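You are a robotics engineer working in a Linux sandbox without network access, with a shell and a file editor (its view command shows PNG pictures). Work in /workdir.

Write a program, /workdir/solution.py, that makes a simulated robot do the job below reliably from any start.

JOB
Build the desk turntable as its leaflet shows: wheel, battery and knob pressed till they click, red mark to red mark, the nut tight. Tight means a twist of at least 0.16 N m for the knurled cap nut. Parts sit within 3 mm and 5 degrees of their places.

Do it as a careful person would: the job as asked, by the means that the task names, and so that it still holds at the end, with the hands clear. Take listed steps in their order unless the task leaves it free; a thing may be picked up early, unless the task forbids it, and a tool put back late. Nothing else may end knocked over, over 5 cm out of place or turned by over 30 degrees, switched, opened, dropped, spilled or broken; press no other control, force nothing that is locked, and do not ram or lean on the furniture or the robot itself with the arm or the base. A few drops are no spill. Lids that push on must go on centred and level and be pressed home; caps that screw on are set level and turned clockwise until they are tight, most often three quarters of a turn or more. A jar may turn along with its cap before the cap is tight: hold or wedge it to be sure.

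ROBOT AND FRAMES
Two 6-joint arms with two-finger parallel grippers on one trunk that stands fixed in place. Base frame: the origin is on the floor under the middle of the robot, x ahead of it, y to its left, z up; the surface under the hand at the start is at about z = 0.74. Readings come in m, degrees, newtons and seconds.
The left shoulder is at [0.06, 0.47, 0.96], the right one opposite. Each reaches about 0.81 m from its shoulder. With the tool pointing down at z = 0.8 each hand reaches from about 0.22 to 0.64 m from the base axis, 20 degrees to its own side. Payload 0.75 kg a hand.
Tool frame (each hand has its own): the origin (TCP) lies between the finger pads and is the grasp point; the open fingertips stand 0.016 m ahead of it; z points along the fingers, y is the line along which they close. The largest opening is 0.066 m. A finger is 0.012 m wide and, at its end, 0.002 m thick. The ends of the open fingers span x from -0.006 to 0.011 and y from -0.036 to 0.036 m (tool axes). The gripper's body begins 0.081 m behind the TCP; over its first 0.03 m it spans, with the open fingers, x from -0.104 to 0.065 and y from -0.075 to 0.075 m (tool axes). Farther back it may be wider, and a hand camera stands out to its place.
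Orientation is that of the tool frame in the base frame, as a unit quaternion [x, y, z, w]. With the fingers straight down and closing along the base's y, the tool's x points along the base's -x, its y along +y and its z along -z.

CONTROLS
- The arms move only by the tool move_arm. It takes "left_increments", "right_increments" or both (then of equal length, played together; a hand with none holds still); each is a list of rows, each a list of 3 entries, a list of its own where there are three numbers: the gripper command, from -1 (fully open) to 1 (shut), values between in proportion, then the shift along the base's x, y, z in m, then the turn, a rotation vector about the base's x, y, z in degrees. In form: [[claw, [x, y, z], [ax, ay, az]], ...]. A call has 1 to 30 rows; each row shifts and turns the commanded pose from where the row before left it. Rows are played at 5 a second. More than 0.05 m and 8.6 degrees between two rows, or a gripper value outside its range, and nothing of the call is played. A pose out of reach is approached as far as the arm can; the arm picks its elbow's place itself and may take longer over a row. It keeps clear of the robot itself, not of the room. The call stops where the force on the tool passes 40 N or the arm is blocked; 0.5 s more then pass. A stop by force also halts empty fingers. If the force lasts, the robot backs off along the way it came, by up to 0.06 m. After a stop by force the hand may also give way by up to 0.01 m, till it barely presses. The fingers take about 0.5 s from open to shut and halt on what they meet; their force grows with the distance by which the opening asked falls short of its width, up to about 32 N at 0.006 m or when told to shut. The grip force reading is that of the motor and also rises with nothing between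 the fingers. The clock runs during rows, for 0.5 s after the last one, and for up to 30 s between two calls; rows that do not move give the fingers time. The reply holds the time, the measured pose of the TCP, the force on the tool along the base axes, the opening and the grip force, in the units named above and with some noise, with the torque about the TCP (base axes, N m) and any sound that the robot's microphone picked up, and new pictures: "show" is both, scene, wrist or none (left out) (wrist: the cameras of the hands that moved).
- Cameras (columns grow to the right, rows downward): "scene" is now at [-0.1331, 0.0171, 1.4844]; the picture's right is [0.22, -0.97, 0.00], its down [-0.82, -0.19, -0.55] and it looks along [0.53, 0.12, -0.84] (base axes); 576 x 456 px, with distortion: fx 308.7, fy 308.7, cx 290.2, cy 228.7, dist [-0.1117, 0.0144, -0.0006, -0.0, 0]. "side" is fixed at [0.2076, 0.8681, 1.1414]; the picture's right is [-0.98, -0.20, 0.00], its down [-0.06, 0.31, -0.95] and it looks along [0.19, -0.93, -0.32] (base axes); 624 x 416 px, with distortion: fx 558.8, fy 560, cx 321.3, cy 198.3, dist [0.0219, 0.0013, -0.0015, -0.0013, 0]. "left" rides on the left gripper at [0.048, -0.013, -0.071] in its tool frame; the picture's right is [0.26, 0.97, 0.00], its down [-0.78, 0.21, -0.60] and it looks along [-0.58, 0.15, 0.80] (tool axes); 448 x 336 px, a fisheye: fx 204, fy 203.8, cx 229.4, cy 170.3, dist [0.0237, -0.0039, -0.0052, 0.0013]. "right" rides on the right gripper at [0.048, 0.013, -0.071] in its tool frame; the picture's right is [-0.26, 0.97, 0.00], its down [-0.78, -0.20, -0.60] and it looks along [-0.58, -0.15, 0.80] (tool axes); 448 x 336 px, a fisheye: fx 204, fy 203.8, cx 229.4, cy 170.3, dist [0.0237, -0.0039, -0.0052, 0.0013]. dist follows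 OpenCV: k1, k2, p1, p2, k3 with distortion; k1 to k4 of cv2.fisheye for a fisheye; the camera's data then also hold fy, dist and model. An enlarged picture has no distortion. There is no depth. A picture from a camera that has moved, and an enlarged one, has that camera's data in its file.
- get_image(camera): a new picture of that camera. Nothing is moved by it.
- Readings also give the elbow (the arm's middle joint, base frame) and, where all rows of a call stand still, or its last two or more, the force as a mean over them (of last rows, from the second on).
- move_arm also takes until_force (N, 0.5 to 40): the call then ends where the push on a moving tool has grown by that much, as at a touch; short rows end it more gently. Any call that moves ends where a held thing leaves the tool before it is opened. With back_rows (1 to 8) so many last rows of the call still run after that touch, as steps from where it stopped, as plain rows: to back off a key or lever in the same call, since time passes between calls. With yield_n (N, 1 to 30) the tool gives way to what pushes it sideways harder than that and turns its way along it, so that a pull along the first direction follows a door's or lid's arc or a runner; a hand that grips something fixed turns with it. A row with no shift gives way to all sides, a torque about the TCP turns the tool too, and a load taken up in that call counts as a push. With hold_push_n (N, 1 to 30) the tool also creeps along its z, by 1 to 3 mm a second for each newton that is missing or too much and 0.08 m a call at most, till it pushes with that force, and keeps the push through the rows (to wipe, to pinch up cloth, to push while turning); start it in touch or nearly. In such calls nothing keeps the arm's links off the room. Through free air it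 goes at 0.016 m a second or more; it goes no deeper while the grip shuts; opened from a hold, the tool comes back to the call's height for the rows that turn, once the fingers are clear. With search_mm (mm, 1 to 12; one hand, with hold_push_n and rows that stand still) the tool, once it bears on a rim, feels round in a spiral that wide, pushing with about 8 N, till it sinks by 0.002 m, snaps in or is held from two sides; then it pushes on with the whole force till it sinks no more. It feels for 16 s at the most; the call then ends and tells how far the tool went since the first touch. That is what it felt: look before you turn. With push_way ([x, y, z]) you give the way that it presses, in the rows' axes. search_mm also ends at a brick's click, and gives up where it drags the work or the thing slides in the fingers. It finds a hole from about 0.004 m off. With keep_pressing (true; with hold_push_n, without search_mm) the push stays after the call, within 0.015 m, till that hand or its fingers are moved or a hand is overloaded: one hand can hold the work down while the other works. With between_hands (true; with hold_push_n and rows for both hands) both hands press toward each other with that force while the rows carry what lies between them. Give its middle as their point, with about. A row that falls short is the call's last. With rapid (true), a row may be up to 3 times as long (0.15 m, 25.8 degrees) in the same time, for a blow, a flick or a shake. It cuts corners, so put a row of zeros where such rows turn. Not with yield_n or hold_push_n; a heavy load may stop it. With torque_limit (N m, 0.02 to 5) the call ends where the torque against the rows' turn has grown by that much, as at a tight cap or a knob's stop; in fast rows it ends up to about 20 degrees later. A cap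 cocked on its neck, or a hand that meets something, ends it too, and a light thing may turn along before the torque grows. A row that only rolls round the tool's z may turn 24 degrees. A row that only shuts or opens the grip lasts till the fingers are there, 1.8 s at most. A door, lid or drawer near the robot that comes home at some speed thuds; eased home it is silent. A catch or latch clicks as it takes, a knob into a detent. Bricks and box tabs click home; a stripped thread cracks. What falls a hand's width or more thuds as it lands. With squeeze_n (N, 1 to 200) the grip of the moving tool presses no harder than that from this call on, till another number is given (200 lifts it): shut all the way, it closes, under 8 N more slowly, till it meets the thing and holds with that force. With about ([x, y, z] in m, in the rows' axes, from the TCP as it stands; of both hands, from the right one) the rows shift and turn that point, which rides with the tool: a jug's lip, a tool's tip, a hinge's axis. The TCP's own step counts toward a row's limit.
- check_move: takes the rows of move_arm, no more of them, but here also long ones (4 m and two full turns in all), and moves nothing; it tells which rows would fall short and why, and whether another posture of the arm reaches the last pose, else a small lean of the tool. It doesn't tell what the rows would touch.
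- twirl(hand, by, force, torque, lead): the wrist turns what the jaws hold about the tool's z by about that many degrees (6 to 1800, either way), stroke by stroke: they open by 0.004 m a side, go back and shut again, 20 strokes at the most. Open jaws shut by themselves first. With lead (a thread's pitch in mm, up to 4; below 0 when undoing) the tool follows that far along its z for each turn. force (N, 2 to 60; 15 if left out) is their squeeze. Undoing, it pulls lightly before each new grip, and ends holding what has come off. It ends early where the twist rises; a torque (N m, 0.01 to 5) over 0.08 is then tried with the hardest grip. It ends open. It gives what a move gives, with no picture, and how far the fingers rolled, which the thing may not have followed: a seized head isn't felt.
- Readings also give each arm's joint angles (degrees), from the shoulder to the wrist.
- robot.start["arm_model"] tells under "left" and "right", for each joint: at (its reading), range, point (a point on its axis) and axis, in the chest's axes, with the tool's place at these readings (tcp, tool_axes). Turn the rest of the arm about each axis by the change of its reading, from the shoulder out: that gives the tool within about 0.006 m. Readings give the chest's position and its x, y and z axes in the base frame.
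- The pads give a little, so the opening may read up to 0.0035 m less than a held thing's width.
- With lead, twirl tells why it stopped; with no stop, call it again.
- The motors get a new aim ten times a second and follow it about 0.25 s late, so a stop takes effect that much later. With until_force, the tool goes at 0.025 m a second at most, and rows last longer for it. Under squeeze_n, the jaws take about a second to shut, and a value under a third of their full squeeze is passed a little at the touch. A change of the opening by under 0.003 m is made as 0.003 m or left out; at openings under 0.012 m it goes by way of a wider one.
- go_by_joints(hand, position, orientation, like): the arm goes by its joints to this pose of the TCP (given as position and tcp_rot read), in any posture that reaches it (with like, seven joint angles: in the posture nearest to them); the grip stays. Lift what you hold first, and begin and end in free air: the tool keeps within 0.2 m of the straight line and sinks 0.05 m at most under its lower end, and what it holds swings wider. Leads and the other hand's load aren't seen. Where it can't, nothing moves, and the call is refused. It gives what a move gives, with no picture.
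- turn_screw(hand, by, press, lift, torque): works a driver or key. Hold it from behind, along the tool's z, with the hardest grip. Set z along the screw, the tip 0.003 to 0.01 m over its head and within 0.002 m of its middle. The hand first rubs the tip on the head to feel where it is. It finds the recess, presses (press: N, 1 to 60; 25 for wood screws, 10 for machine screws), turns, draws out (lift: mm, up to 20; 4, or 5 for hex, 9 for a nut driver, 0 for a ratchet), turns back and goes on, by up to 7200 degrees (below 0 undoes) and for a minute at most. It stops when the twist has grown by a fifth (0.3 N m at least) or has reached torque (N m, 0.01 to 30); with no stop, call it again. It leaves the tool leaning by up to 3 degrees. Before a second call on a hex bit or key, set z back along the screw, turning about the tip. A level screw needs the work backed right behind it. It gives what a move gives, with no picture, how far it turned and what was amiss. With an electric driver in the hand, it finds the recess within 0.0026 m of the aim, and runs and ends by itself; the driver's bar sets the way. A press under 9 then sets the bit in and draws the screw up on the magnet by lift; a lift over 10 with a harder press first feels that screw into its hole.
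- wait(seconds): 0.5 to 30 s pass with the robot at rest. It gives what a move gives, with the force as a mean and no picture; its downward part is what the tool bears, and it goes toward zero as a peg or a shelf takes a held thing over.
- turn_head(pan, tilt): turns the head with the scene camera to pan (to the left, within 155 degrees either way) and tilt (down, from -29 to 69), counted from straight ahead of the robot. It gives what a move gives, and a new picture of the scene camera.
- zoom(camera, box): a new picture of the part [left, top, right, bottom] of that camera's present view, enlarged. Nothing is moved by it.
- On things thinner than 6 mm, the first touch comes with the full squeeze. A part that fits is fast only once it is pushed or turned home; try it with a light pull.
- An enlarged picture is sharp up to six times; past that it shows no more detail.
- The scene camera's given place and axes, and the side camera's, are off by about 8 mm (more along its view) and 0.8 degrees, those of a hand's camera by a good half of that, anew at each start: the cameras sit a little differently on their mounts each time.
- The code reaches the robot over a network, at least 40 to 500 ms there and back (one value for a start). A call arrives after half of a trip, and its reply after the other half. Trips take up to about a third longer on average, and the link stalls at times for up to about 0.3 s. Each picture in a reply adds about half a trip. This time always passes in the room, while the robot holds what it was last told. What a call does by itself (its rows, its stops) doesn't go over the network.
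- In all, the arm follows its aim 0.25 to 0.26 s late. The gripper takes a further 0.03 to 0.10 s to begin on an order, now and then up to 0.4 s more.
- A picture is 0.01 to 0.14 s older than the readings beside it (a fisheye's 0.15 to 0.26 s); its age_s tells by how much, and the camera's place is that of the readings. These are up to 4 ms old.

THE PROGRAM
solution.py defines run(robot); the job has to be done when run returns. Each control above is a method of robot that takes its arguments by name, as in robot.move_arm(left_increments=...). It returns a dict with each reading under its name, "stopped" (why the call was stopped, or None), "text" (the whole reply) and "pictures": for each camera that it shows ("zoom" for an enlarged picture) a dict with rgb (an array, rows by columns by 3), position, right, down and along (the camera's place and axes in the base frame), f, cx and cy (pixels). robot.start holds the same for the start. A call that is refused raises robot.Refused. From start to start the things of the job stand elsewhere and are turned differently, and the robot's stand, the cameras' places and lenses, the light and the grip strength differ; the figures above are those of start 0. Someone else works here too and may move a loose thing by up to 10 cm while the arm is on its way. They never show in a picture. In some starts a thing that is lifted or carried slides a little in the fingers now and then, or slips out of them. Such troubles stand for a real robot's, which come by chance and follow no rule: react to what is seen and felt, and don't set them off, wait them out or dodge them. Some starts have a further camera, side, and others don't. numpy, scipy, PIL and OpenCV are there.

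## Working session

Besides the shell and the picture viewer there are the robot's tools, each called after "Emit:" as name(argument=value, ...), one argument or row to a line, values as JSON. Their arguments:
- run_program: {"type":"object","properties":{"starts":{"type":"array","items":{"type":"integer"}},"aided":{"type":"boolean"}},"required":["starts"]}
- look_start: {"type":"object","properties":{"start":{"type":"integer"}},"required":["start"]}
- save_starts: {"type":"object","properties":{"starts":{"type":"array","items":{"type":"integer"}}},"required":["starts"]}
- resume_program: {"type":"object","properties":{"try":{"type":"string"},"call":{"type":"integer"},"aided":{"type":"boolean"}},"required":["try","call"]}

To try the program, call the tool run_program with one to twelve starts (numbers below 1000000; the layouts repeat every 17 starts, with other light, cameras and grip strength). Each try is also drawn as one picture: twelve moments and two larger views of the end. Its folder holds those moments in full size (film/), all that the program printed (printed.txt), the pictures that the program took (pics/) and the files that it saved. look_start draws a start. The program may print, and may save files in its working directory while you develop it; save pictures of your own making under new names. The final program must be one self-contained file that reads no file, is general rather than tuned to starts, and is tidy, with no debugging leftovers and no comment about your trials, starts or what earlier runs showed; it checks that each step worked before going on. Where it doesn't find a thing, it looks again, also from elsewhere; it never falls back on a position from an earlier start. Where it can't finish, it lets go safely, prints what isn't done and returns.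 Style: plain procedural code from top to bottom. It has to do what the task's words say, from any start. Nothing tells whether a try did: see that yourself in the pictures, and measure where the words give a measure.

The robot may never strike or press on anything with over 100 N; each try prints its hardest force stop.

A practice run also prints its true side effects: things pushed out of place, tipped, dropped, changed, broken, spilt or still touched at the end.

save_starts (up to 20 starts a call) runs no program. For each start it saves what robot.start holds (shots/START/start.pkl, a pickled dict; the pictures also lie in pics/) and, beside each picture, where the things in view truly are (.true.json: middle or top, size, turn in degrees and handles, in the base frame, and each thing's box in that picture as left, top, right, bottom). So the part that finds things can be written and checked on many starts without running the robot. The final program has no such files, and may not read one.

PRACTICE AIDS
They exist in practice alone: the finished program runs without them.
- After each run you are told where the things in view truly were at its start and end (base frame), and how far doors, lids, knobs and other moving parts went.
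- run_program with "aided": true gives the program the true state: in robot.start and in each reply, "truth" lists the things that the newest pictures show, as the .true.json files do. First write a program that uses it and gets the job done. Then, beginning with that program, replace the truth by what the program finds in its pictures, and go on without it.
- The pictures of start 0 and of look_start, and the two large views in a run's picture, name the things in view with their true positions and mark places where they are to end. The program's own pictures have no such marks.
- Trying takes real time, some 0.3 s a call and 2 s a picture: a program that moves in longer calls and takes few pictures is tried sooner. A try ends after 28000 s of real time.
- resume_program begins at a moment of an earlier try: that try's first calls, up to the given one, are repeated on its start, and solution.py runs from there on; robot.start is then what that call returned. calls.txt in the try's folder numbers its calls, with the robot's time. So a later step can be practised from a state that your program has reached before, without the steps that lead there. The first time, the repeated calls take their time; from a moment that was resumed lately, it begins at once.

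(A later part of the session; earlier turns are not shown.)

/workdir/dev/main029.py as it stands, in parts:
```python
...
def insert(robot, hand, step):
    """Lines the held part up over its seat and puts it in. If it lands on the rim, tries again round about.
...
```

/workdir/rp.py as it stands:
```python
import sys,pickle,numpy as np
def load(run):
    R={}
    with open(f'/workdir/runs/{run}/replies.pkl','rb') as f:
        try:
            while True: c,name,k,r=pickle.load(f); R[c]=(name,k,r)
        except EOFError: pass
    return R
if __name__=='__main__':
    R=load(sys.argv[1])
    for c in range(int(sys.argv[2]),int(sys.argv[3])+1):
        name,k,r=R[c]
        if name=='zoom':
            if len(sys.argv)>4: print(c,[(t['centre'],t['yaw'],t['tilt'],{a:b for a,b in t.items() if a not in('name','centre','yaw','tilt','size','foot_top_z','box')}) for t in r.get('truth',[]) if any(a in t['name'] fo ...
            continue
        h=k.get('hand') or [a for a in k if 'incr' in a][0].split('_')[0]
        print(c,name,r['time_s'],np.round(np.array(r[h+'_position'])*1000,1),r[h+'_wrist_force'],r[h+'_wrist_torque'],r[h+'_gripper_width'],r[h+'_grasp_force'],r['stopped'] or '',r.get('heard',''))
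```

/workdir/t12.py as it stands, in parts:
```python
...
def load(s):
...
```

Emit:
run_program(
  starts=[72,76,78,79,84,85,86,87],
  aided=true,
)

```text
start 72: the program ran to its end; ended at 1263 s after 711 calls; force stops 0; side effects: none; picture: runs/029_start72/film.png
truly, at the start (base frame, m): turntable base middle [0.566, 0.008, 0.781], turned -90.0 degrees; roller middle [0.61, 0.177, 0.764], turned 145.0 degrees; roller middle [0.493, 0.17, 0.764], turned 58.0 degrees; roller middle [0.44, 0.242, 0.752], turned -133.0 degrees; brass bearing middle [0.306, 0.173, 0.754], turned 122.0 degrees; stepper motor middle [0.349, 0.003, 0.76], turned -89.0 degrees; dotted platter middle [0.59, -0.273, 0.755], turned 101.0 degrees; wheel guard middle [0.423, -0.02, 0.768], turned -36.0 degrees; drive wheel middle [0.436, 0.097, 0.747], turned 172.0 degrees; knurled cap nut middle [0.405, -0.214, 0.748], turned 159.0 degrees; battery pack middle [0.445, -0.155, 0.751], turned 82.0 degrees; speed knob middle [0.317, -0.174, 0.75], turned -130.0 degrees; roller holder middle [0.523, 0.185, 0.756], turned -90.0 degrees; copper heat sink middle [0.458, 0.45, 0.757], turned -84.0 degrees; white plug middle [0.3, -0.429, 0.746], turned 0.0 degrees
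truly, at the end (base frame, m): turntable base middle [0.367, 0.041, 0.781], turned -66.0 degrees; roller middle [0.32, 0.041, 0.77], turned 54.0 degrees; roller middle [0.398, 0.077, 0.77], turned -6.0 degrees; roller middle [0.329, 0.127, 0.77], turned 114.0 degrees; brass bearing middle [0.349, 0.082, 0.769], turned 84.0 degrees; stepper motor middle [0.383, 0.004, 0.768], turned -66.0 degrees; dotted platter middle [0.349, 0.082, 0.797], turned 86.0 degrees; wheel guard middle [0.387, -0.005, 0.783], turned -66.0 degrees; drive wheel middle [0.383, 0.004, 0.786], turned 87.0 degrees; knurled cap nut middle [0.349, 0.082, 0.82], turned 72.0 degrees; battery pack middle [0.43, -0.04, 0.763], turned -67.0 degrees; speed knob middle [0.364, -0.07, 0.765], turned -93.0 degrees; white plug middle [0.3, -0.429, 0.746], turned 0.0 degrees; white lead middle [0.323, -0.544, 0.743]; white plug middle [0.346, -0.429, 0.746], turned 0.0 degrees; green plug middle [0.405, -0.429, 0.745], turned 0.0 degrees
The turntable is built.
done 11 cpu 96 calls 711 t 1262.9 real 1177

start 76: the program ran to its end; ended at 1200 s after 600 calls; force stops 0; side effects: none; picture: runs/029_start76/film.png
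truly, at the start (base frame, m): turntable base middle [0.544, -0.074, 0.781], turned -76.0 degrees; roller middle [0.36, 0.087, 0.752], turned -20.0 degrees; roller middle [0.382, 0.187, 0.752], turned -162.0 degrees; roller middle [0.608, 0.187, 0.752], turned 17.0 degrees; brass bearing middle [0.298, 0.164, 0.754], turned 25.0 degrees; stepper motor middle [0.379, -0.22, 0.76], turned -160.0 degrees; dotted platter middle [0.53, -0.316, 0.755], turned -167.0 degrees; wheel guard middle [0.366, -0.323, 0.768], turned 58.0 degrees; drive wheel middle [0.33, 0.108, 0.747], turned 134.0 degrees; knurled cap nut middle [0.343, 0.01, 0.748], turned 99.0 degrees; battery pack middle [0.382, -0.06, 0.751], turned 166.0 degrees; speed knob middle [0.383, -0.128, 0.75], turned -41.0 degrees; roller holder middle [0.523, 0.135, 0.756], turned -90.0 degrees; white plug middle [0.3, -0.479, 0.746], turned 0.0 degrees; white plug middle [0.346, -0.479, 0.746], turned 0.0 degrees; green plug middle [0.405, -0.479, 0.745], turned 0.0 degrees
truly, at the end (base frame, m): turntable base middle [0.427, -0.111, 0.781], turned -46.0 degrees; roller middle [0.361, -0.043, 0.77], turned -46.0 degrees; roller middle [0.444, -0.066, 0.77], turned -165.0 degrees; roller middle [0.381, -0.127, 0.77], turned 74.0 degrees; brass bearing middle [0.396, -0.078, 0.769], turned 38.0 degrees; stepper motor middle [0.455, -0.139, 0.768], turned -136.0 degrees; dotted platter middle [0.396, -0.078, 0.797], turned -68.0 degrees; wheel guard middle [0.462, -0.146, 0.783], turned -46.0 degrees; drive wheel middle [0.455, -0.139, 0.786], turned 44.0 degrees; knurled cap nut middle [0.395, -0.078, 0.82], turned -45.0 degrees; battery pack middle [0.514, -0.165, 0.763], turned -46.0 degrees; speed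 knob middle [0.462, -0.216, 0.765], turned -22.0 degrees; white plug middle [0.3, -0.479, 0.746], turned 0.0 degrees; white plug middle [0.346, -0.479, 0.746], turned 0.0 degrees; green plug middle [0.405, -0.479, 0.745], turned 0.0 degrees; white lead middle [0.323, -0.594, 0.743]
The turntable is built.
done 11 cpu 60 calls 600 t 1199.8 real 1005

start 78: the program ran to its end; ended at 1457 s after 808 calls; force stops 0; side effects: none; picture: runs/029_start78/film.png
truly, at the start (base frame, m): turntable base middle [0.556, -0.02, 0.781], turned -88.0 degrees; roller middle [0.369, 0.202, 0.752], turned 79.0 degrees; roller middle [0.431, 0.194, 0.752], turned 90.0 degrees; roller middle [0.346, 0.063, 0.752], turned 177.0 degrees; brass bearing middle [0.28, 0.19, 0.754], turned -93.0 degrees; stepper motor middle [0.535, 0.241, 0.76], turned -61.0 degrees; dotted platter middle [0.54, -0.269, 0.755], turned -141.0 degrees; wheel guard middle [0.353, -0.173, 0.768], turned 54.0 degrees; drive wheel middle [0.399, 0.128, 0.747], turned 134.0 degrees; knurled cap nut middle [0.411, -0.014, 0.748], turned -10.0 degrees; battery pack middle [0.394, -0.256, 0.751], turned -164.0 degrees; speed knob middle [0.444, -0.094, 0.75], turned 74.0 degrees; roller holder middle [0.535, 0.175, 0.756], turned -90.0 degrees; white plug middle [0.3, -0.429, 0.746], turned 0.0 degrees; white plug middle [0.346, -0.429, 0.746], turned 0.0 degrees; copper heat sink middle [0.458, 0.45, 0.757], turned -84.0 degrees
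truly, at the end (base frame, m): turntable base middle [0.351, -0.087, 0.781], turned -55.0 degrees; roller middle [0.375, -0.046, 0.77], turned 5.0 degrees; roller middle [0.305, -0.095, 0.77], turned 65.0 degrees; roller middle [0.297, -0.009, 0.77], turned 125.0 degrees; brass bearing middle [0.325, -0.05, 0.769], turned -25.0 degrees; stepper motor middle [0.374, -0.12, 0.768], turned 125.0 degrees; dotted platter middle [0.325, -0.05, 0.797], turned -150.0 degrees; wheel guard middle [0.38, -0.128, 0.783], turned -55.0 degrees; drive wheel middle [0.374, -0.12, 0.786], turned 171.0 degrees; knurled cap nut middle [0.325, -0.05, 0.82], turned 158.0 degrees; battery pack middle [0.429, -0.154, 0.763], turned -55.0 degrees; speed knob middle [0.369, -0.196, 0.765], turned 42.0 degrees; white plug middle [0.3, -0.429, 0.746], turned 0.0 degrees; white plug middle [0.346, -0.429, 0.746], turned 0.0 degrees; white lead middle [0.323, -0.543, 0.743]; green plug middle [0.405, -0.429, 0.745], turned 0.0 degrees
The turntable is built.
done 11 cpu 88 calls 808 t 1456.9 real 1315

start 79: the program ran to its end; ended at 1681 s after 820 calls; force stops 0; side effects: none; picture: runs/029_start79/film.png
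truly, at the start (base frame, m): turntable base middle [0.56, -0.001, 0.781], turned -83.0 degrees; roller middle [0.66, 0.229, 0.751], turned 49.0 degrees; roller middle [0.317, 0.052, 0.752], turned 121.0 degrees; roller middle [0.331, 0.254, 0.752], turned 121.0 degrees; brass bearing middle [0.371, 0.198, 0.754], turned -178.0 degrees; stepper motor middle [0.392, -0.026, 0.76], turned 177.0 degrees; dotted platter middle [0.556, -0.26, 0.755], turned -98.0 degrees; wheel guard middle [0.416, -0.32, 0.768], turned -51.0 degrees; drive wheel middle [0.35, 0.15, 0.747], turned -5.0 degrees; knurled cap nut middle [0.439, 0.015, 0.748], turned -173.0 degrees; battery pack middle [0.302, -0.339, 0.751], turned -138.0 degrees; speed knob middle [0.385, -0.223, 0.75], turned -57.0 degrees; roller holder middle [0.531, 0.195, 0.756], turned -98.0 degrees; white plug middle [0.346, -0.429, 0.746], turned 0.0 degrees; white plug middle [0.3, -0.429, 0.746], turned 0.0 degrees; green plug middle [0.405, -0.429, 0.745], turned 0.0 degrees
truly, at the end (base frame, m): turntable base middle [0.366, -0.004, 0.781], turned -75.0 degrees; roller middle [0.32, 0.004, 0.77], turned -135.0 degrees; roller middle [0.341, 0.086, 0.77], turned 105.0 degrees; roller middle [0.402, 0.026, 0.77], turned 165.0 degrees; brass bearing middle [0.354, 0.039, 0.769], turned -31.0 degrees; stepper motor middle [0.376, -0.043, 0.768], turned 105.0 degrees; dotted platter middle [0.354, 0.039, 0.797], turned -58.0 degrees; wheel guard middle [0.472, -0.194, 0.768], turned -90.0 degrees; drive wheel middle [0.376, -0.043, 0.786], turned 32.0 degrees; knurled cap nut middle [0.354, 0.039, 0.82], turned -6.0 degrees; battery pack middle [0.302, -0.339, 0.751], turned -138.0 degrees; speed knob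 middle [0.385, -0.223, 0.75], turned -57.0 degrees; white lead middle [0.323, -0.544, 0.743]; white plug middle [0.3, -0.429, 0.746], turned 0.0 degrees; white plug middle [0.346, -0.429, 0.746], turned 0.0 degrees; green plug middle [0.405, -0.429, 0.745], turned 0.0 degrees
Not done: the guard is not fitted; the knob is not fitted; the battery is not fitted.
done 8 cpu 203 calls 820 t 1681.0 real 1433

start 84: the program ran to its end; ended at 1339 s after 725 calls; force stops 0; side effects: none; picture: runs/029_start84/film.png
truly, at the start (base frame, m): turntable base middle [0.536, -0.021, 0.781], turned -86.0 degrees; roller middle [0.33, -0.054, 0.752], turned 31.0 degrees; roller middle [0.341, 0.228, 0.752], turned 90.0 degrees; roller middle [0.36, 0.077, 0.752], turned -29.0 degrees; brass bearing middle [0.333, 0.008, 0.754], turned -22.0 degrees; stepper motor middle [0.293, 0.088, 0.76], turned 42.0 degrees; dotted platter middle [0.525, -0.303, 0.755], turned -174.0 degrees; wheel guard middle [0.409, -0.094, 0.768], turned -177.0 degrees; drive wheel middle [0.389, 0.216, 0.747], turned 48.0 degrees; knurled cap nut middle [0.414, 0.069, 0.748], turned -44.0 degrees; battery pack middle [0.414, -0.196, 0.751], turned 7.0 degrees; speed knob middle [0.358, -0.127, 0.75], turned 85.0 degrees; white plug middle [0.346, -0.429, 0.746], turned 0.0 degrees; white plug middle [0.3, -0.429, 0.746], turned 0.0 degrees; green plug middle [0.405, -0.429, 0.745], turned 0.0 degrees; roller holder middle [0.523, 0.185, 0.756], turned -90.0 degrees
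truly, at the end (base frame, m): turntable base middle [0.33, -0.138, 0.781], turned -80.0 degrees; roller middle [0.313, -0.044, 0.77], turned 101.0 degrees; roller middle [0.37, -0.11, 0.77], turned 160.0 degrees; roller middle [0.283, -0.126, 0.77], turned -140.0 degrees; brass bearing middle [0.322, -0.093, 0.769], turned 56.0 degrees; stepper motor middle [0.337, -0.177, 0.768], turned -79.0 degrees; dotted platter middle [0.322, -0.093, 0.797], turned -158.0 degrees; wheel guard middle [0.339, -0.187, 0.783], turned -79.0 degrees; drive wheel middle [0.337, -0.177, 0.786], turned 133.0 degrees; knurled cap nut middle [0.322, -0.093, 0.82], turned 48.0 degrees; battery pack middle [0.373, -0.232, 0.763], turned -80.0 degrees; speed knob middle [0.301, -0.245, 0.765], turned 111.0 degrees; white plug middle [0.3, -0.429, 0.746], turned 0.0 degrees; white lead middle [0.323, -0.543, 0.743]; white plug middle [0.346, -0.429, 0.746], turned 0.0 degrees; green plug middle [0.405, -0.429, 0.745], turned 0.0 degrees
The turntable is built.
done 11 cpu 66 calls 725 t 1338.7 real 1143

start 85: the program ran to its end; ended at 1136 s after 590 calls; force stops 0; side effects: none; picture: runs/029_start85/film.png
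truly, at the start (base frame, m): turntable base middle [0.54, 0.07, 0.781], turned -92.0 degrees; roller middle [0.498, 0.353, 0.752], turned -3.0 degrees; roller middle [0.425, 0.349, 0.752], turned 26.0 degrees; roller middle [0.439, 0.22, 0.753], turned 10.0 degrees; brass bearing middle [0.367, 0.147, 0.754], turned -140.0 degrees; stepper motor middle [0.395, 0.082, 0.76], turned -71.0 degrees; dotted platter middle [0.503, -0.162, 0.755], turned -92.0 degrees; wheel guard middle [0.373, -0.143, 0.768], turned -143.0 degrees; drive wheel middle [0.315, -0.06, 0.747], turned 167.0 degrees; knurled cap nut middle [0.288, -0.01, 0.748], turned 14.0 degrees; battery pack middle [0.385, 0.009, 0.751], turned -29.0 degrees; speed knob middle [0.303, 0.171, 0.75], turned 161.0 degrees; roller holder middle [0.485, 0.28, 0.756], turned -86.0 degrees; white plug middle [0.346, -0.329, 0.746], turned 0.0 degrees; white plug middle [0.3, -0.329, 0.746], turned 0.0 degrees; green plug middle [0.405, -0.329, 0.745], turned 0.0 degrees
truly, at the end (base frame, m): turntable base middle [0.338, 0.064, 0.781], turned -91.0 degrees; roller middle [0.339, 0.158, 0.77], turned -91.0 degrees; roller middle [0.382, 0.084, 0.77], turned -31.0 degrees; roller middle [0.295, 0.084, 0.77], turned -151.0 degrees; brass bearing middle [0.339, 0.109, 0.769], turned -163.0 degrees; stepper motor middle [0.337, 0.024, 0.768], turned 179.0 degrees; dotted platter middle [0.339, 0.109, 0.797], turned -53.0 degrees; wheel guard middle [0.337, 0.014, 0.783], turned -91.0 degrees; drive wheel middle [0.337, 0.024, 0.786], turned 107.0 degrees; knurled cap nut middle [0.339, 0.109, 0.82], turned 164.0 degrees; battery pack middle [0.361, -0.036, 0.763], turned -91.0 degrees; speed knob middle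 [0.288, -0.035, 0.765], turned 38.0 degrees; white lead middle [0.323, -0.444, 0.743]; blue plug middle [0.3, -0.584, 0.745], turned 0.0 degrees; blue plug middle [0.346, -0.584, 0.745], turned 0.0 degrees; copper heat sink middle [0.458, 0.55, 0.757], turned -84.0 degrees
The turntable is built.
done 11 cpu 62 calls 590 t 1136.2 real 1006

start 86: the program ran to its end; ended at 430 s after 506 calls; force stops 0; side effects: none; picture: runs/029_start86/film.png
truly, at the start (base frame, m): turntable base middle [0.5, 0.032, 0.781], turned -78.0 degrees; roller middle [0.489, 0.256, 0.764], turned -30.0 degrees; roller middle [0.349, 0.093, 0.752], turned 148.0 degrees; roller middle [0.444, 0.256, 0.764], turned -12.0 degrees; brass bearing middle [0.358, 0.183, 0.754], turned 6.0 degrees; stepper motor middle [0.35, 0.234, 0.76], turned -71.0 degrees; dotted platter middle [0.505, -0.222, 0.755], turned -102.0 degrees; wheel guard middle [0.317, -0.039, 0.768], turned -76.0 degrees; drive wheel middle [0.244, 0.205, 0.747], turned -89.0 degrees; knurled cap nut middle [0.242, 0.264, 0.748], turned 97.0 degrees; battery pack middle [0.325, -0.111, 0.751], turned 120.0 degrees; speed knob middle [0.275, -0.172, 0.75], turned -175.0 degrees; roller holder middle [0.486, 0.231, 0.756], turned -88.0 degrees; green plug middle [0.355, -0.379, 0.745], turned 0.0 degrees; white plug middle [0.296, -0.379, 0.746], turned 0.0 degrees; green plug middle [0.401, -0.379, 0.745], turned 0.0 degrees
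truly, at the end (base frame, m): turntable base middle [0.477, -0.008, 0.781], turned -77.0 degrees; roller middle [0.489, 0.256, 0.764], turned -30.0 degrees; roller middle [0.349, 0.093, 0.752], turned 148.0 degrees; roller middle [0.444, 0.256, 0.764], turned -12.0 degrees; brass bearing middle [0.358, 0.183, 0.754], turned 6.0 degrees; stepper motor middle [0.35, 0.234, 0.76], turned -71.0 degrees; dotted platter middle [0.505, -0.222, 0.755], turned -102.0 degrees; wheel guard middle [0.317, -0.039, 0.768], turned -76.0 degrees; drive wheel middle [0.244, 0.205, 0.747], turned -89.0 degrees; knurled cap nut middle [0.242, 0.264, 0.748], turned 97.0 degrees; battery pack middle [0.325, -0.111, 0.751], turned 120.0 degrees; speed knob middle [0.275, -0.172, 0.75], turned -175.0 degrees; copper heat sink middle [0.408, 0.5, 0.757], turned -84.0 degrees; white lead middle [0.273, -0.493, 0.743]; laser module middle [0.408, 0.57, 0.761], turned -90.0 degrees; green lead middle [0.378, -0.493, 0.743]
Not done: the roller is not fitted; the roller is not fitted; the roller is not fitted; the motor is not fitted; the bearing is not fitted; the wheel is not fitted; the platter is not fitted; the nut is not fitted; the guard is not fitted; the knob is not fitted; the battery is not fitted.
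done 0 cpu 143 calls 506 t 430.3 real 671

start 87: the program ran to its end; ended at 1018 s after 478 calls; force stops 0; side effects: tt motor on the floor; picture: runs/029_start87/film.png
truly, at the start (base frame, m): turntable base middle [0.534, -0.006, 0.781], turned -105.0 degrees; roller middle [0.337, 0.104, 0.752], turned 78.0 degrees; roller middle [0.295, 0.096, 0.752], turned -108.0 degrees; roller middle [0.54, 0.245, 0.752], turned 138.0 degrees; brass bearing middle [0.374, 0.176, 0.754], turned 161.0 degrees; stepper motor middle [0.311, 0.219, 0.76], turned 100.0 degrees; dotted platter middle [0.576, -0.264, 0.755], turned -81.0 degrees; wheel guard middle [0.339, -0.088, 0.768], turned -102.0 degrees; drive wheel middle [0.35, 0.035, 0.747], turned 95.0 degrees; knurled cap nut middle [0.3, -0.258, 0.748], turned -19.0 degrees; battery pack middle [0.444, -0.285, 0.751], turned 27.0 degrees; speed knob middle [0.379, -0.163, 0.75], turned -127.0 degrees; roller holder middle [0.525, 0.201, 0.756], turned -90.0 degrees; white plug middle [0.3, -0.429, 0.746], turned 0.0 degrees; white plug middle [0.346, -0.429, 0.746], turned 0.0 degrees; copper heat sink middle [0.458, 0.45, 0.757], turned -84.0 degrees
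truly, at the end (base frame, m): turntable base middle [0.357, -0.126, 0.781], turned -104.0 degrees; roller middle [0.404, -0.117, 0.77], turned 135.0 degrees; roller middle [0.381, -0.033, 0.77], turned -105.0 degrees; roller middle [0.32, -0.095, 0.77], turned -164.0 degrees; brass bearing middle [0.374, 0.176, 0.754], turned 161.0 degrees; stepper motor middle [0.885, 0.061, 0.02], turned -82.0 degrees; dotted platter middle [0.576, -0.264, 0.755], turned -81.0 degrees; wheel guard middle [0.342, 0.081, 0.768], turned -29.0 degrees; drive wheel middle [0.344, -0.306, 0.747], turned -23.0 degrees; knurled cap nut middle [0.3, -0.258, 0.748], turned -19.0 degrees; battery pack middle [0.444, -0.285, 0.751], turned 27.0 degrees; speed knob middle [0.403, -0.315, 0.75], turned -144.0 degrees; white plug middle [0.3, -0.429, 0.746], turned 0.0 degrees; white lead middle [0.323, -0.544, 0.743]; white plug middle [0.346, -0.429, 0.746], turned 0.0 degrees; green plug middle [0.405, -0.429, 0.745], turned 0.0 degrees
Not done: the motor is not fitted; the bearing is not fitted; the wheel is not fitted; the platter is not fitted; the nut is not fitted; the guard is not fitted; the knob is not fitted; the battery is not fitted.
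done 3 cpu 199 calls 478 t 1017.6 real 921
```

```bash
cd /workdir; W=170 ./lg 029_start86 0 110 "" | grep -v "glide\|set_jaws" | head -70
```

```text
18 survey missing []
18 calibrate 
19 travel None err[-0.2 -0.1 -0.4 0. 0.1 -0. ] F[-3.4 5. -0.2]
25 find_fingers -> 0.95 
26 solve_zeros <500.7,19.9,741.9 t0.7 y-79> -> (<500.3,29.4,740.0 t0.0 y-80> 0.07) [array([ 0.5, 0.2, -0.1, -2.8, -0.6, -3.6]), array([ 0., 0., 0., 0., 0., -0.])]
27 travel None err[-1.5 -1.4 -2.7 0.3 0.2 0.1] F[ 1. -0.9 2.6]
28 solve_zeros <500.7,19.9,741.9 t0.7 y-79> -> (<514.6,-7.5,736.4 t0.0 y-81> 12.30) [array([-0.7, 7.2, -9.3, -1.3, 1.1, -6.4]), array([ 0., 0., 0., -0., 0., 0.])]
29 travel None err[-1.2 1.5 -2. 0.2 0.2 -0. ] F[ 0.2 -0.3 2.9]
30 calibrate -> False 
47 survey missing []
47 calibrate 
48 travel None err[ 0.2 -0. -1.1 0.2 0.3 0.5] F[-2.8 4.8 0.3]
54 find_fingers -> 0.96 
55 calibrate -> False 
72 survey missing []
72 calibrate 
73 travel None err[-0.7 -1. -1.6 0.1 0.3 0.3] F[-2.5 6.1 0. ]
79 find_fingers -> 0.95 
80 calibrate -> False 
97 survey missing []
97 calibrate 
98 travel None err[ 0.5 -0.7 -0.8 -0.1 0.1 -0.1] F[-2.6 5. -0.2]
104 find_fingers -> 0.95 
105 calibrate -> False 
```

```bash
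cd /workdir && W=150 ./dl 029_start79 440 700 | head -30; echo; W=150 ./dl 029_start87 0 300 | head -30
```

```text
440 search platter . .  None MID- TRUE[([460, -54, 781], 23)]
442 audit 
455 search platter . .  None MID- TRUE[([460, -54, 781], 23)]
463 look_around 
468 search platter . .  None MID- TRUE[([460, -54, 781], 23)]
472 search platter . .  <458,-51,764 t23 y-14> MID[465. -51. 778.] TRUE[([460, -54, 781], 23)]
476 inspect platter -> 2.44 [[0.47, 0.75]] <455,-51,767 t22 y-15> MID[461. -51. 781.] TRUE[([460, -54, 781], 23)]
479 pick -> {hand=right width=36 pick=<464,-51,794 t9 y-162> put=<359,15,799 t30 y-161> place=None cost=1.11 pose=<455,-51,764 t22 y-15>} 
485 insert  
500 search platter . .  <555,-215,720 t1 y-122> MID[ 555. -215. 736.] TRUE[([537, -213, 755], 0)]
500 plan platter  
500 make_room platter <-45,0,41 t0 y0>
502 inspect platter -> 2.31 [[0.89]] <540,-210,740 t0 y0> MID[ 541. -210. 755.] TRUE[([537, -213, 755], 0)]
504 inspect platter -> 2.79 [[0.91]] <540,-210,740 t0 y-2> MID[ 540. -210. 755.] TRUE[([537, -213, 755], 0)]
508 pick -> {hand=right width=36 pick=<541,-209,768 t7 y-165> put=<363,17,800 t8 y-161> place=None cost=0.24 pose=<540,-210,737 t0 y-2>} 
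514 insert  
530 search platter . .  <557,-214,720 t1 y-119> MID[ 557. -215. 735.] TRUE[([539, -213, 755], 0)]
530 plan platter  
530 make_room platter <-45,0,41 t0 y0>
532 inspect platter -> 2.52 [[0.9]] <542,-209,740 t0 y0> MID[ 543. -210. 755.] TRUE[([539, -213, 755], 0)]
534 inspect platter -> 3.14 [[0.85]] <542,-209,740 t0 y-0> MID[ 543. -209. 756.] TRUE[([539, -213, 755], 0)]
539 pick -> {hand=right width=36 pick=<538,-205,767 t15 y-45> put=<357,15,798 t15 y19> place=None cost=0.86 pose=<542,-209,737 t0 y-0>} 
578 pick -> {hand=left width=28 pick=<419,232,760 t2 y179> put=<357,24,832 t0 y138> place=None cost=0.05 pose=<417,232,739 t2 y0>} 
633 << move_arm stopped in row 22 (left hand): the torque grew by the amount asked; 
656 pick -> {hand=right width=12 pick=<422,-315,801 t0 y-141> put=<391,-55,804 t1 y-164> place=None cost=0.01 pose=<420,-317,737 t0 y-51>} 
660 insert  
680 pick -> {hand=right width=12 pick=<478,-188,801 t22 y-150> put=<387,-56,804 t23 y-164> place=None cost=0.83 pose=<479,-187,737 t0 y-60>} 
684 insert  

121 pick -> {hand=left width=10 pick=<544,33,802 t30 y134> put=<380,-74,802 t30 y134> place=None cost=1.30 pose=<533,-12,738 t0 y-106>} 
134 pick -> {hand=right width=24 pick=<294,91,761 t15 y-109> put=<382,-39,780 t15 y-108> place=None cost=1.02 pose=<294,92,750 t89 y75>} 
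158 pick -> {hand=right width=24 pick=<335,97,762 t23 y-102> put=<401,-122,780 t22 y-45> place=None cost=1.17 pose=<336,99,750 t89 y76>} 
200 pick -> {hand=right width=24 pick=<341,53,761 t15 y-120> put=<316,-99,783 t15 y-166> place=None cost=0.40 pose=<342,54,750 t89 y55>} 
226 heard thud, thud
227 DROP motor 9 10 <345,74,812 t2 y148>
233 search motor . .  None MID- TRUE[([885, 61, 20], 0)]
238 search motor . .  <619,-155,740 t0 y38> MID[ 619. -155. 760.] TRUE[([885, 61, 20], 0)]
238 look_around 
238 plan motor  
238 make_room motor <40,0,7 t0 y0>
240 inspect motor -> 1.10 [[0.79, 0.56]] <635,-162,741 t0 y45> MID[ 635. -162. 761.] TRUE[([885, 61, 20], 0)]
240 plan motor  
240 plan platter .  
258 search motor . .  <343,107,751 t47 y12> MID[349. 94. 765.] TRUE[([885, 61, 20], 0)]
258 plan motor  
258 make_room motor <40,0,7 t0 y0>
260 inspect motor  [[0.88, 0.33]] None MID- TRUE[([885, 61, 20], 0)]
265 search motor . .  <351,84,769 t45 y-93> MID[347. 98. 755.] TRUE[([885, 61, 20], 0)]
265 plan motor  
265 make_room motor <40,0,7 t0 y0>
267 inspect motor  [[0.85, 0.64]] None MID- TRUE[([885, 61, 20], 0)]
272 search motor . .  None MID- TRUE[([885, 61, 20], 0)]
276 look_around 
279 search motor . .  None MID- TRUE[([885, 61, 20], 0)]
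300 audit 
```

```bash
cd /workdir && W=170 ./lg 029_start86 30 56 "" | head -20; ls runs/029_start86/ov | head; ls runs/029_start86/pics | sed -n 25,60p | tr '\n' ' '; W=170 ./lg 029_start79 656 720 "" | grep -v "glide\|set_jaws" | head -50
```

```text
30 calibrate -> False 
31 glide err[-1. 1.5 -1.7 0.4 0.2 0.3] F[ 0.5 0.7 -4.8]
47 survey missing []
47 calibrate 
48 travel None err[ 0.2 -0. -1.1 0.2 0.3 0.5] F[-2.8 4.8 0.3]
49 set_jaws 34 4 w33.9
51 set_jaws 50 4 w49.9
53 set_jaws 66.00 4 w65.9
54 find_fingers -> 0.96 
55 calibrate -> False 
56 glide err[ 0.6 0.2 0. -0.1 -0.1 0.1] F[ 0.4 -0.3 -0.8]
0004_survey.jpg
0033_survey.jpg
0058_survey.jpg
0083_survey.jpg
0108_survey.jpg
0133_survey.jpg
0158_survey.jpg
0183_survey.jpg
0208_survey.jpg
0233_survey.jpg
011_zoom.json 011_zoom.png 012_zoom.json 012_zoom.png 013_zoom.json 013_zoom.png 014_zoom.json 014_zoom.png 016_zoom.json 016_zoom.png 017_zoom.json 017_zoom.png 018_zoom.json 018_zoom.png 019_zoom.json 019_zoom.png 023_zoom.json 023_zoom.png 025_zoom.json 025_zoom.png 027_zoom.json 027_zoom.png 028_zoom.json 028_zoom.png 031_zoom.json 031_zoom.png 034_zoom.json 034_zoom.png 037_zoom.json 037_zoom.png 038_zoom.json 038_zoom.png 039_zoom.json 039_zoom.png 040_zoom.json 040_zoom.png 656 pick -> {hand=right width=12 pick=<422.5,-315.8,801.9 t0.2 y-141> put=<391.6,-55.6,804.2 t1.0 y-164> place=None cost=0.01 pose=<420.6,-317.6,737.9 t0.2 y-51>} 
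658 travel err[ 0.1 -1.1 -1.9 0.2 0.1 0.3] F[1.5 0.9 1.8]
658 mount 8
658 insert 8
659 find_held [[0.9]] [ 2.4 0.5 62.7] z[ -0.2 -0.5 -57.3] w10.7
660 find_base <50.0,0.0,14.0 t0.0 y0> False [[0.39]] <376.1,-7.2,726.6 t1.0 y-74>
660 insert 
660 mount 
660 advance 
664 survey missing ['guard']
664 put_aside right
665 travel err[ 0.4 1.9 0.1 0.1 -0.1 0.1] F[-5.1 -4.6 1.5]
665 set_down <480.0,-188.0,740.0 t0.0 y-60>
666 find_held [[0.92]] [ 2.2 0.5 62.9] z[ 0.1 -0.6 -57.3] w10.7
669 set_down 
669 put_aside 
674 survey missing []
674 plan guard -> {hand=right width=12 pick=<473.4,-188.8,803.6 t21.9 y-151> put=<387.4,-56.8,804.2 t23.3 y-164> place=None cost=0.83} 
674 advance guard 8
674 pick guard <389.9,-55.4,740.1 t1.0 y-74> None
674 plan guard None -> {hand=right width=12 pick=<473.4,-188.8,803.6 t21.9 y-151> put=<387.4,-56.8,804.2 t23.3 y-164> place=None cost=0.83} 
675 travel None err[-0.5 -0. -0.9 0.1 -0.2 0. ] F[0.6 0.2 2.9]
676 inspect guard -> 2.72 [[0.79]] <479.8,-187.0,740.1 t0.2 y-60>
678 settle err[-0.9 0.1 -1.4 -0. 0.1 0.1] F[ 3.4 2.2 -1.8]
679 settle err[-1.5 -0.9 -0.4 -0.2 0.1 0.1] F[2. 1.1 3.5]
680 pick -> {hand=right width=12 pick=<478.3,-188.1,801.5 t22.5 y-150> put=<387.4,-56.8,804.2 t23.3 y-164> place=None cost=0.83 pose=<479.8,-187.0,737.3 t0.2 y-60>} 
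682 travel err[-0.4 -2. -1.2 -0. 0.2 -0.2] F[1.1 0.9 2.6]
682 mount 8
682 insert 8
683 find_held [[0.7]] [21.2 -0.1 59.3] z[-23. 0.2 -52.5] w10.7
684 find_base <50.0,0.0,14.0 t0.0 y0> False [[0.43]] <376.1,-7.2,726.6 t1.0 y-74>
684 insert 
684 mount 
684 advance 
688 survey missing ['guard']
688 put_aside right
689 travel err[ 0.2 1.3 -0.5 0. -0. 0. ] F[-2.8 -2.7 1.9]
689 set_down <480.0,-190.0,740.0 t0.0 y-90>
690 find_held [[0.66]] [21.1 -0.1 59.5] z[-22.9 0.1 -52.5] w10.7
693 set_down 
693 put_aside 
698 survey missing []
698 plan guard -> {hand=right width=40 pick=<487.2,-193.7,784.6 t1.2 y-90> put=<388.5,-53.9,804.2 t1.0 y-74> place=None cost=1.04} 
698 advance guard 8
698 pick guard <389.9,-55.4,740.1 t1.0 y-74> None
698 plan guard None -> {hand=right width=40 pick=<487.2,-193.7,784.6 t1.2 y-90> put=<388.5,-53.9,804.2 t1.0 y-74> place=None cost=1.04} 
700 travel None err[-1.2 0.5 -1.5 -0.2 0.1 0. ] F[1.1 1.2 2.6]
701 inspect guard [[0.37]] None
701 pick 
701 advance 
```

```bash
cd /workdir && W=170 ./lg 029_start87 215 228 "" | head -30; W=170 ./lg 029_start79 485 500 "" | head -30; W=170 ./lg 029_start79 514 530 "" | head -30
```

```text
215 glide err[-1.5 0.8 -1.8 0.1 0.2 0.2] F[-0.1 0.4 -3.8]
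218 survey missing []
218 plan motor -> {hand=left width=28 pick=<314.9,215.8,768.8 t3.2 y-171> put=<342.2,66.8,769.0 t0.0 y150> place=<340.0,68.0,740.0 t0.0 y60> cost=3.64} 
218 advance motor 3
218 pick motor <343.7,-169.7,747.5 t0.3 y-105> None
218 plan motor None -> {hand=left width=28 pick=<314.9,215.8,768.8 t3.2 y-171> put=<342.2,66.8,769.0 t0.0 y150> place=<340.0,68.0,740.0 t0.0 y60> cost=3.64} 
219 travel None err[-1. -0.8 -1. -0.2 0. 0. ] F[ 1.5 -1.2 3.4]
220 inspect motor -> 2.20 [[0.78]] <314.6,216.1,740.8 t3.3 y10>
221 glide err[-1.1 -0.1 -0.1 -0. -0.1 -0.2] F[ 1. -2.3 2.8]
221 settle err[-1.1 -0.1 -0.1 -0. -0.1 -0.2] F[ 1. -2.3 2.8]
222 glide err[ 0.3 0.7 -1.2 0.2 0. -0.1] F[-2.1 1.1 3.2]
222 settle err[ 0.3 0.7 -1.2 0.2 0. -0.1] F[-2.1 1.1 3.2]
223 set_jaws 0 5 w26.6
223 pick -> {hand=left width=28 pick=<315.5,216.0,767.7 t3.3 y-170> put=<342.2,66.8,769.0 t0.0 y150> place=<340.0,68.0,740.0 t0.0 y60> cost=3.64 pose=<314.6,216.1,738.6 t
224 glide err[ 0.5 -0.1 -1.2 -0.2 -0.1 0.2] F[ 0.2 -1.6 -5.3]
226 heard thud, thud
226 glide err[-0.4 0.1 -2.6 0.1 0.2 0. ] F[-1. 1.7 -4.6]
227 set_jaws 0 5 w0.0
227 DROP motor 9 10 <345.0,74.1,812.7 t2.2 y148>
228 set_jaws 41.00 4 w41.0
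485 glide err[-3.3 13.9 28.1 3.6 -1.4 0.5] F[-3.5 0.8 20. ]
485 settle -> False err[-3.3 13.9 28.1 3.6 -1.4 0.5] F[-3.5 0.8 20. ]
485 insert 
485 mount 
485 advance 
486 glide err[ -0.8 -5.6 -22.3 -2.3 1.1 -0.2] F[ 0.9 1.4 -6. ]
490 survey missing ['platter']
490 put_aside right
491 travel err[-2.7 -0.4 -4. 0.1 0.6 -0. ] F[-6.4 -5.1 1.6]
491 set_down <544.0,-210.0,740.0 t0.0 y0>
492 find_held [[0.69]] [12.4 0.4 24.9] z[-32.1 -0.1 -47.5] w35.1
493 glide err[-2.3 0.9 -2. 0.1 0.2 0.2] F[0.8 1. 4.8]
494 set_jaws 49.00 4 w49.0
495 glide err[-2.9 -1.2 -4.5 -0.2 0.8 -0.5] F[-0.2 -0.2 -4.6]
495 set_down 
495 put_aside 
496 glide err[-1.9 -0.1 -2.5 0.1 0.3 -0.3] F[-0.8 -0.1 -5.3]
500 survey missing []
500 plan platter 
500 make_room platter <-45.0,0.0,41.3 t0.0 y0>
500 examine platter
514 glide err[ 8.4 12.7 29.9 3.9 -2.5 -0. ] F[ 7.4 12.2 23.8]
514 settle -> False err[ 8.4 12.7 29.9 3.9 -2.5 -0. ] F[ 7.4 12.2 23.8]
514 insert 
514 mount 
514 advance 
514 make_room 
515 glide err[ -4.2 -5.7 -22.1 -2.4 1.8 -0.2] F[ 1. 0.2 -5.8]
520 survey missing ['platter']
520 put_aside right
521 travel err[-1.6 0.4 -2.6 0. 0.1 -0. ] F[-7.5 -4.4 -0.2]
521 set_down <544.0,-210.0,740.0 t0.0 y0>
522 find_held [[0.78]] [ 5.8 0.1 29.2] z[-11.9 0.1 -56.1] w34.5
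523 glide err[-1.7 0.5 -1.4 0.1 -0.1 0.2] F[2.6 1. 0.5]
524 set_jaws 49.00 4 w49.6
525 glide err[-1.5 -0.6 -2.7 0.2 0.2 -0.4] F[-0.5 -0.3 -4. ]
525 set_down 
525 put_aside 
526 glide err[-1.2 -0.2 -3.5 0. 0.2 -0.5] F[-0.5 -0.6 -4.6]
530 survey missing []
530 plan platter 
530 make_room platter <-45.0,0.0,41.3 t0.0 y0>
530 examine platter
```

```bash
cd /workdir && W=150 ./lg 029_start79 380 700 "base|check_seat|DROP" | head -40; python3 rp.py 029_start79 380 700 base | awk 'NR%6==1' | cut -c1-120 | head -20
```

```text
388 DROP platter 9 13 <437.0,-53.7,877.7 t12.4 y-163>
444 find_base <-45.0,0.0,41.3 t0.0 y0> -> . [[0.53]] <373.5,-19.0,737.8 t0.2 y-72>
444 check_seat 6 -> (None False) [[0.27]] 
448 find_base <-45.0,0.0,41.3 t0.0 y0> -> . [[0.74]] <370.8,-18.8,739.9 t0.1 y-72>
448 check_seat 6 -> (None False) [[0.29]] 
484 find_base <-45.0,0.0,41.3 t0.0 y0> True -> . [[0.21], [0.83]] <378.3,-44.5,711.4 t3.9 y-72>
513 find_base <-45.0,0.0,41.3 t0.0 y0> True -> . [[0.23], [0.73]] <371.4,-42.3,710.0 t5.2 y-71>
544 find_base <-45.0,0.0,41.3 t0.0 y0> True -> . [[0.78], [0.78]] <372.9,-18.3,738.5 t0.1 y-72>
555 find_base <-45.0,0.0,41.3 t0.0 y0> True -> . [[0.69], [0.69]] <372.9,-18.1,738.7 t0.0 y-72>
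568 find_base <-45.0,0.0,41.3 t0.0 y0> -> . [[0.79]] <370.7,-18.2,740.1 t0.2 y-72>
568 check_seat 6 -> (<357.1,24.7,781.6 t0.1 y-73> True) [[0.88]] [ 0. 0.1 0.1 -0. -0.1 0. ]
583 find_base <-45.0,0.0,71.5 t0.0 y0> False -> . [[0.86]] <371.1,-17.6,738.9 t0.2 y-72>
660 find_base <50.0,0.0,14.0 t0.0 y0> False [[0.39]] <376.1,-7.2,726.6 t1.0 y-74>
684 find_base <50.0,0.0,14.0 t0.0 y0> False [[0.43]] <376.1,-7.2,726.6 t1.0 y-74>
380 [([0.368, -0.022, 0.781], -72.0, 0, {})]
386 move_arm 747.4 [358.5  17.3 886.3] [-5.5, -10.2, -1.5] [0.16, -0.02, 0.05] 0.0484 0.2  
392 go_by_joints 760.1 [ 314.7 -491.7 1030.8] [5.6, 0.6, 1.7] [-0.05, -0.13, -0.01] 0.049 0.1  Traceback (most recent call last):
  File "/workdir/rp.py", line 16, in <module>
    h=k.get('hand') or [a for a in k if 'incr' in a][0].split('_')[0]
                       ~~~~~~~~~~~~~~~~~~~~~~~~~~~~~^^^
IndexError: list index out of range
```

```bash
cd /workdir && ls runs/029_start79/ov | sed -n '/^048/,/^070/p' | tr '\n' ' '; ./mo 4 0.7 runs/029_start79/ov/{0483_find_base,0484_find_base,0513_find_base,0544_find_base,0660_find_base,0684_find_base,0701_inspect,0583_find_base}.jpg; python3 - <<'E'
import pickle,glob,sys
sys.path.insert(0,'dev')
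for f in sorted(glob.glob('runs/029_start79/cp/*.pkl')):
    c=int(f[-8:-4])
    if 560<c<700: 
        T=pickle.load(open(f,'rb'))[1]; print(c,T['base'][:3,3].round(1) if 'base' in T else None)
E
```

```text
0482_find_held.jpg 0483_find_base.jpg 0484_find_base.jpg 0488_survey.jpg 0492_find_held.jpg 0498_survey.jpg 0502_inspect.jpg 0504_inspect.jpg 0511_find_held.jpg 0512_find_base.jpg 0513_find_base.jpg 0517_survey.jpg 0522_find_held.jpg 0528_survey.jpg 0532_inspect.jpg 0534_inspect.jpg 0542_find_held.jpg 0543_find_base.jpg 0544_find_base.jpg 0553_find_held.jpg 0554_find_base.jpg 0555_find_base.jpg 0568_check_seat.jpg 0568_find_base.jpg 0571_survey.jpg 0574_inspect.jpg 0582_find_held.jpg 0583_find_base.jpg 0591_find_held.jpg 0598_find_held.jpg 0605_find_held.jpg 0615_find_held.jpg 0622_find_held.jpg 0629_find_held.jpg 0636_find_held.jpg 0649_survey.jpg 0653_inspect.jpg 0659_find_held.jpg 0660_find_base.jpg 0663_survey.jpg 0666_find_held.jpg 0672_survey.jpg 0676_inspect.jpg 0683_find_held.jpg 0684_find_base.jpg 0687_survey.jpg 0690_find_held.jpg 0696_survey.jpg 0701_inspect.jpg 568 [370.7 -18.2 740.1]
580 [370.7 -18.2 740.1]
588 [371.1 -17.6 738.9]
646 [371.1 -17.6 738.9]
658 [376.1  -7.2 726.6]
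660 [376.1  -7.2 726.6]
669 [376.1  -7.2 726.6]
682 [376.1  -7.2 726.6]
684 [376.1  -7.2 726.6]
693 [376.1  -7.2 726.6]
```

View /workdir/v/a.png

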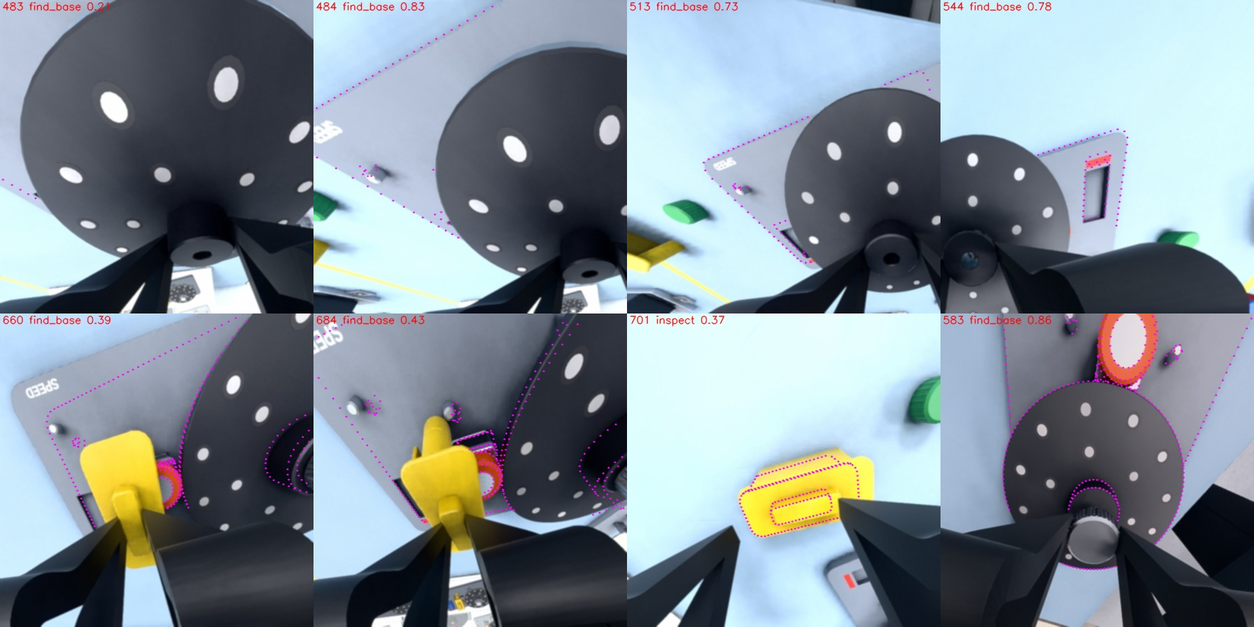

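```bash
cd /workdir && W=130 ./lg 029_start79 0 700 "search (base|platter|holder|guard)|turn_head|shift_gaze" | head -30; for r in 72 76 78 84 85 87; do W=130 ./lg 029_start$r 40 2000 "search (base|platter)" | grep -v None | sed -E 's/.*<[^,]*,[^,]*,([0-9.]+).*/\1/' | tr '\n' ' '; echo; done; grep -c turn_head runs/029_start79/calls.txt; grep turn_head runs/029_start79/calls.txt | cut -c1-100 | head
```

```text
3
3 5.8 s turn_head
397 765.6 s turn_head
456 866.6 s turn_head
```

```bash
cd /workdir && cat lg; for r in 72 76 78 79 84 85 87; do grep -E "= search (base|platter|holder)" runs/029_start$r/log.txt | grep "<" | sed -E 's/^\[ *([0-9]+).*search (.)[^<]*<[^,]*,[^,]*,([0-9.]+) t([0-9.]+).*/\1\2:\3/' | tr '\n' ' '; echo; done
```

```text
#!/bin/bash
# lg RUN [from] [to] [regex]: compact log
grep -v "joints allow\|CHECKPOINT\|= search" /workdir/runs/$1/log.txt | awk -v a=${2:-0} -v b=${3:-99999} '{n=substr($0,2,4)+0; if(n>=a&&n<=b) print}' | sed -E 's/^\[ *([0-9]+) +([0-9]+)\.[0-9]\] */\1 /; s/ -> (True|None)//; s/ +/ /g; s/(glide|settle|travel|press) (left|right) <[^>]*>/\1/; s/ (left|right) / /; s/(move_arm None )?hand out of reach, approached as far as the arm can://; s/(plan [a-z]+( [0-9])?) <[^>]*>/\1/; s/ = / /; s/the commanded pose is now.*//' | grep -E "${4:-.}" | cut -c1-${W:-170}
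6b:737.9 7p:736.1 8h:739.7 54b:738.5 55p:737.6 56h:739.4 180b:738.6 409p:755.0 562b:738.1 
6b:739.7 7p:740.2 8h:738.5 54b:739.0 55p:737.9 56h:739.1 151b:739.2 408p:750.9 521b:739.0 
6b:745.6 7p:742.4 8h:742.0 54b:739.1 55p:737.3 56h:738.7 145b:739.3 559p:740.6 679b:739.3 
6b:731.4 7p:739.5 8h:739.8 33b:739.1 34p:739.3 35h:739.8 81b:739.2 82p:739.1 83h:739.4 126p:739.5 159b:739.4 160p:739.6 265p:739.5 266h:739.6 400b:733.5 453b:734.3 459b:727.3 472p:764.4 490b:727.4 500p:720.8 519b:726.9 530p:720.0 651b:726.6 
6b:749.5 7p:741.9 8h:743.3 54b:739.1 55p:737.7 56h:739.7 194b:738.5 305b:738.4 436p:743.0 613b:738.8 695b:739.0 
6b:733.2 7p:738.6 8h:737.1 54b:739.0 55p:738.0 56h:740.1 214b:738.4 273h:740.2 390p:751.5 499b:739.0 
6b:741.0 7p:739.6 8h:740.3 54b:739.0 55p:737.7 56h:739.5 
```

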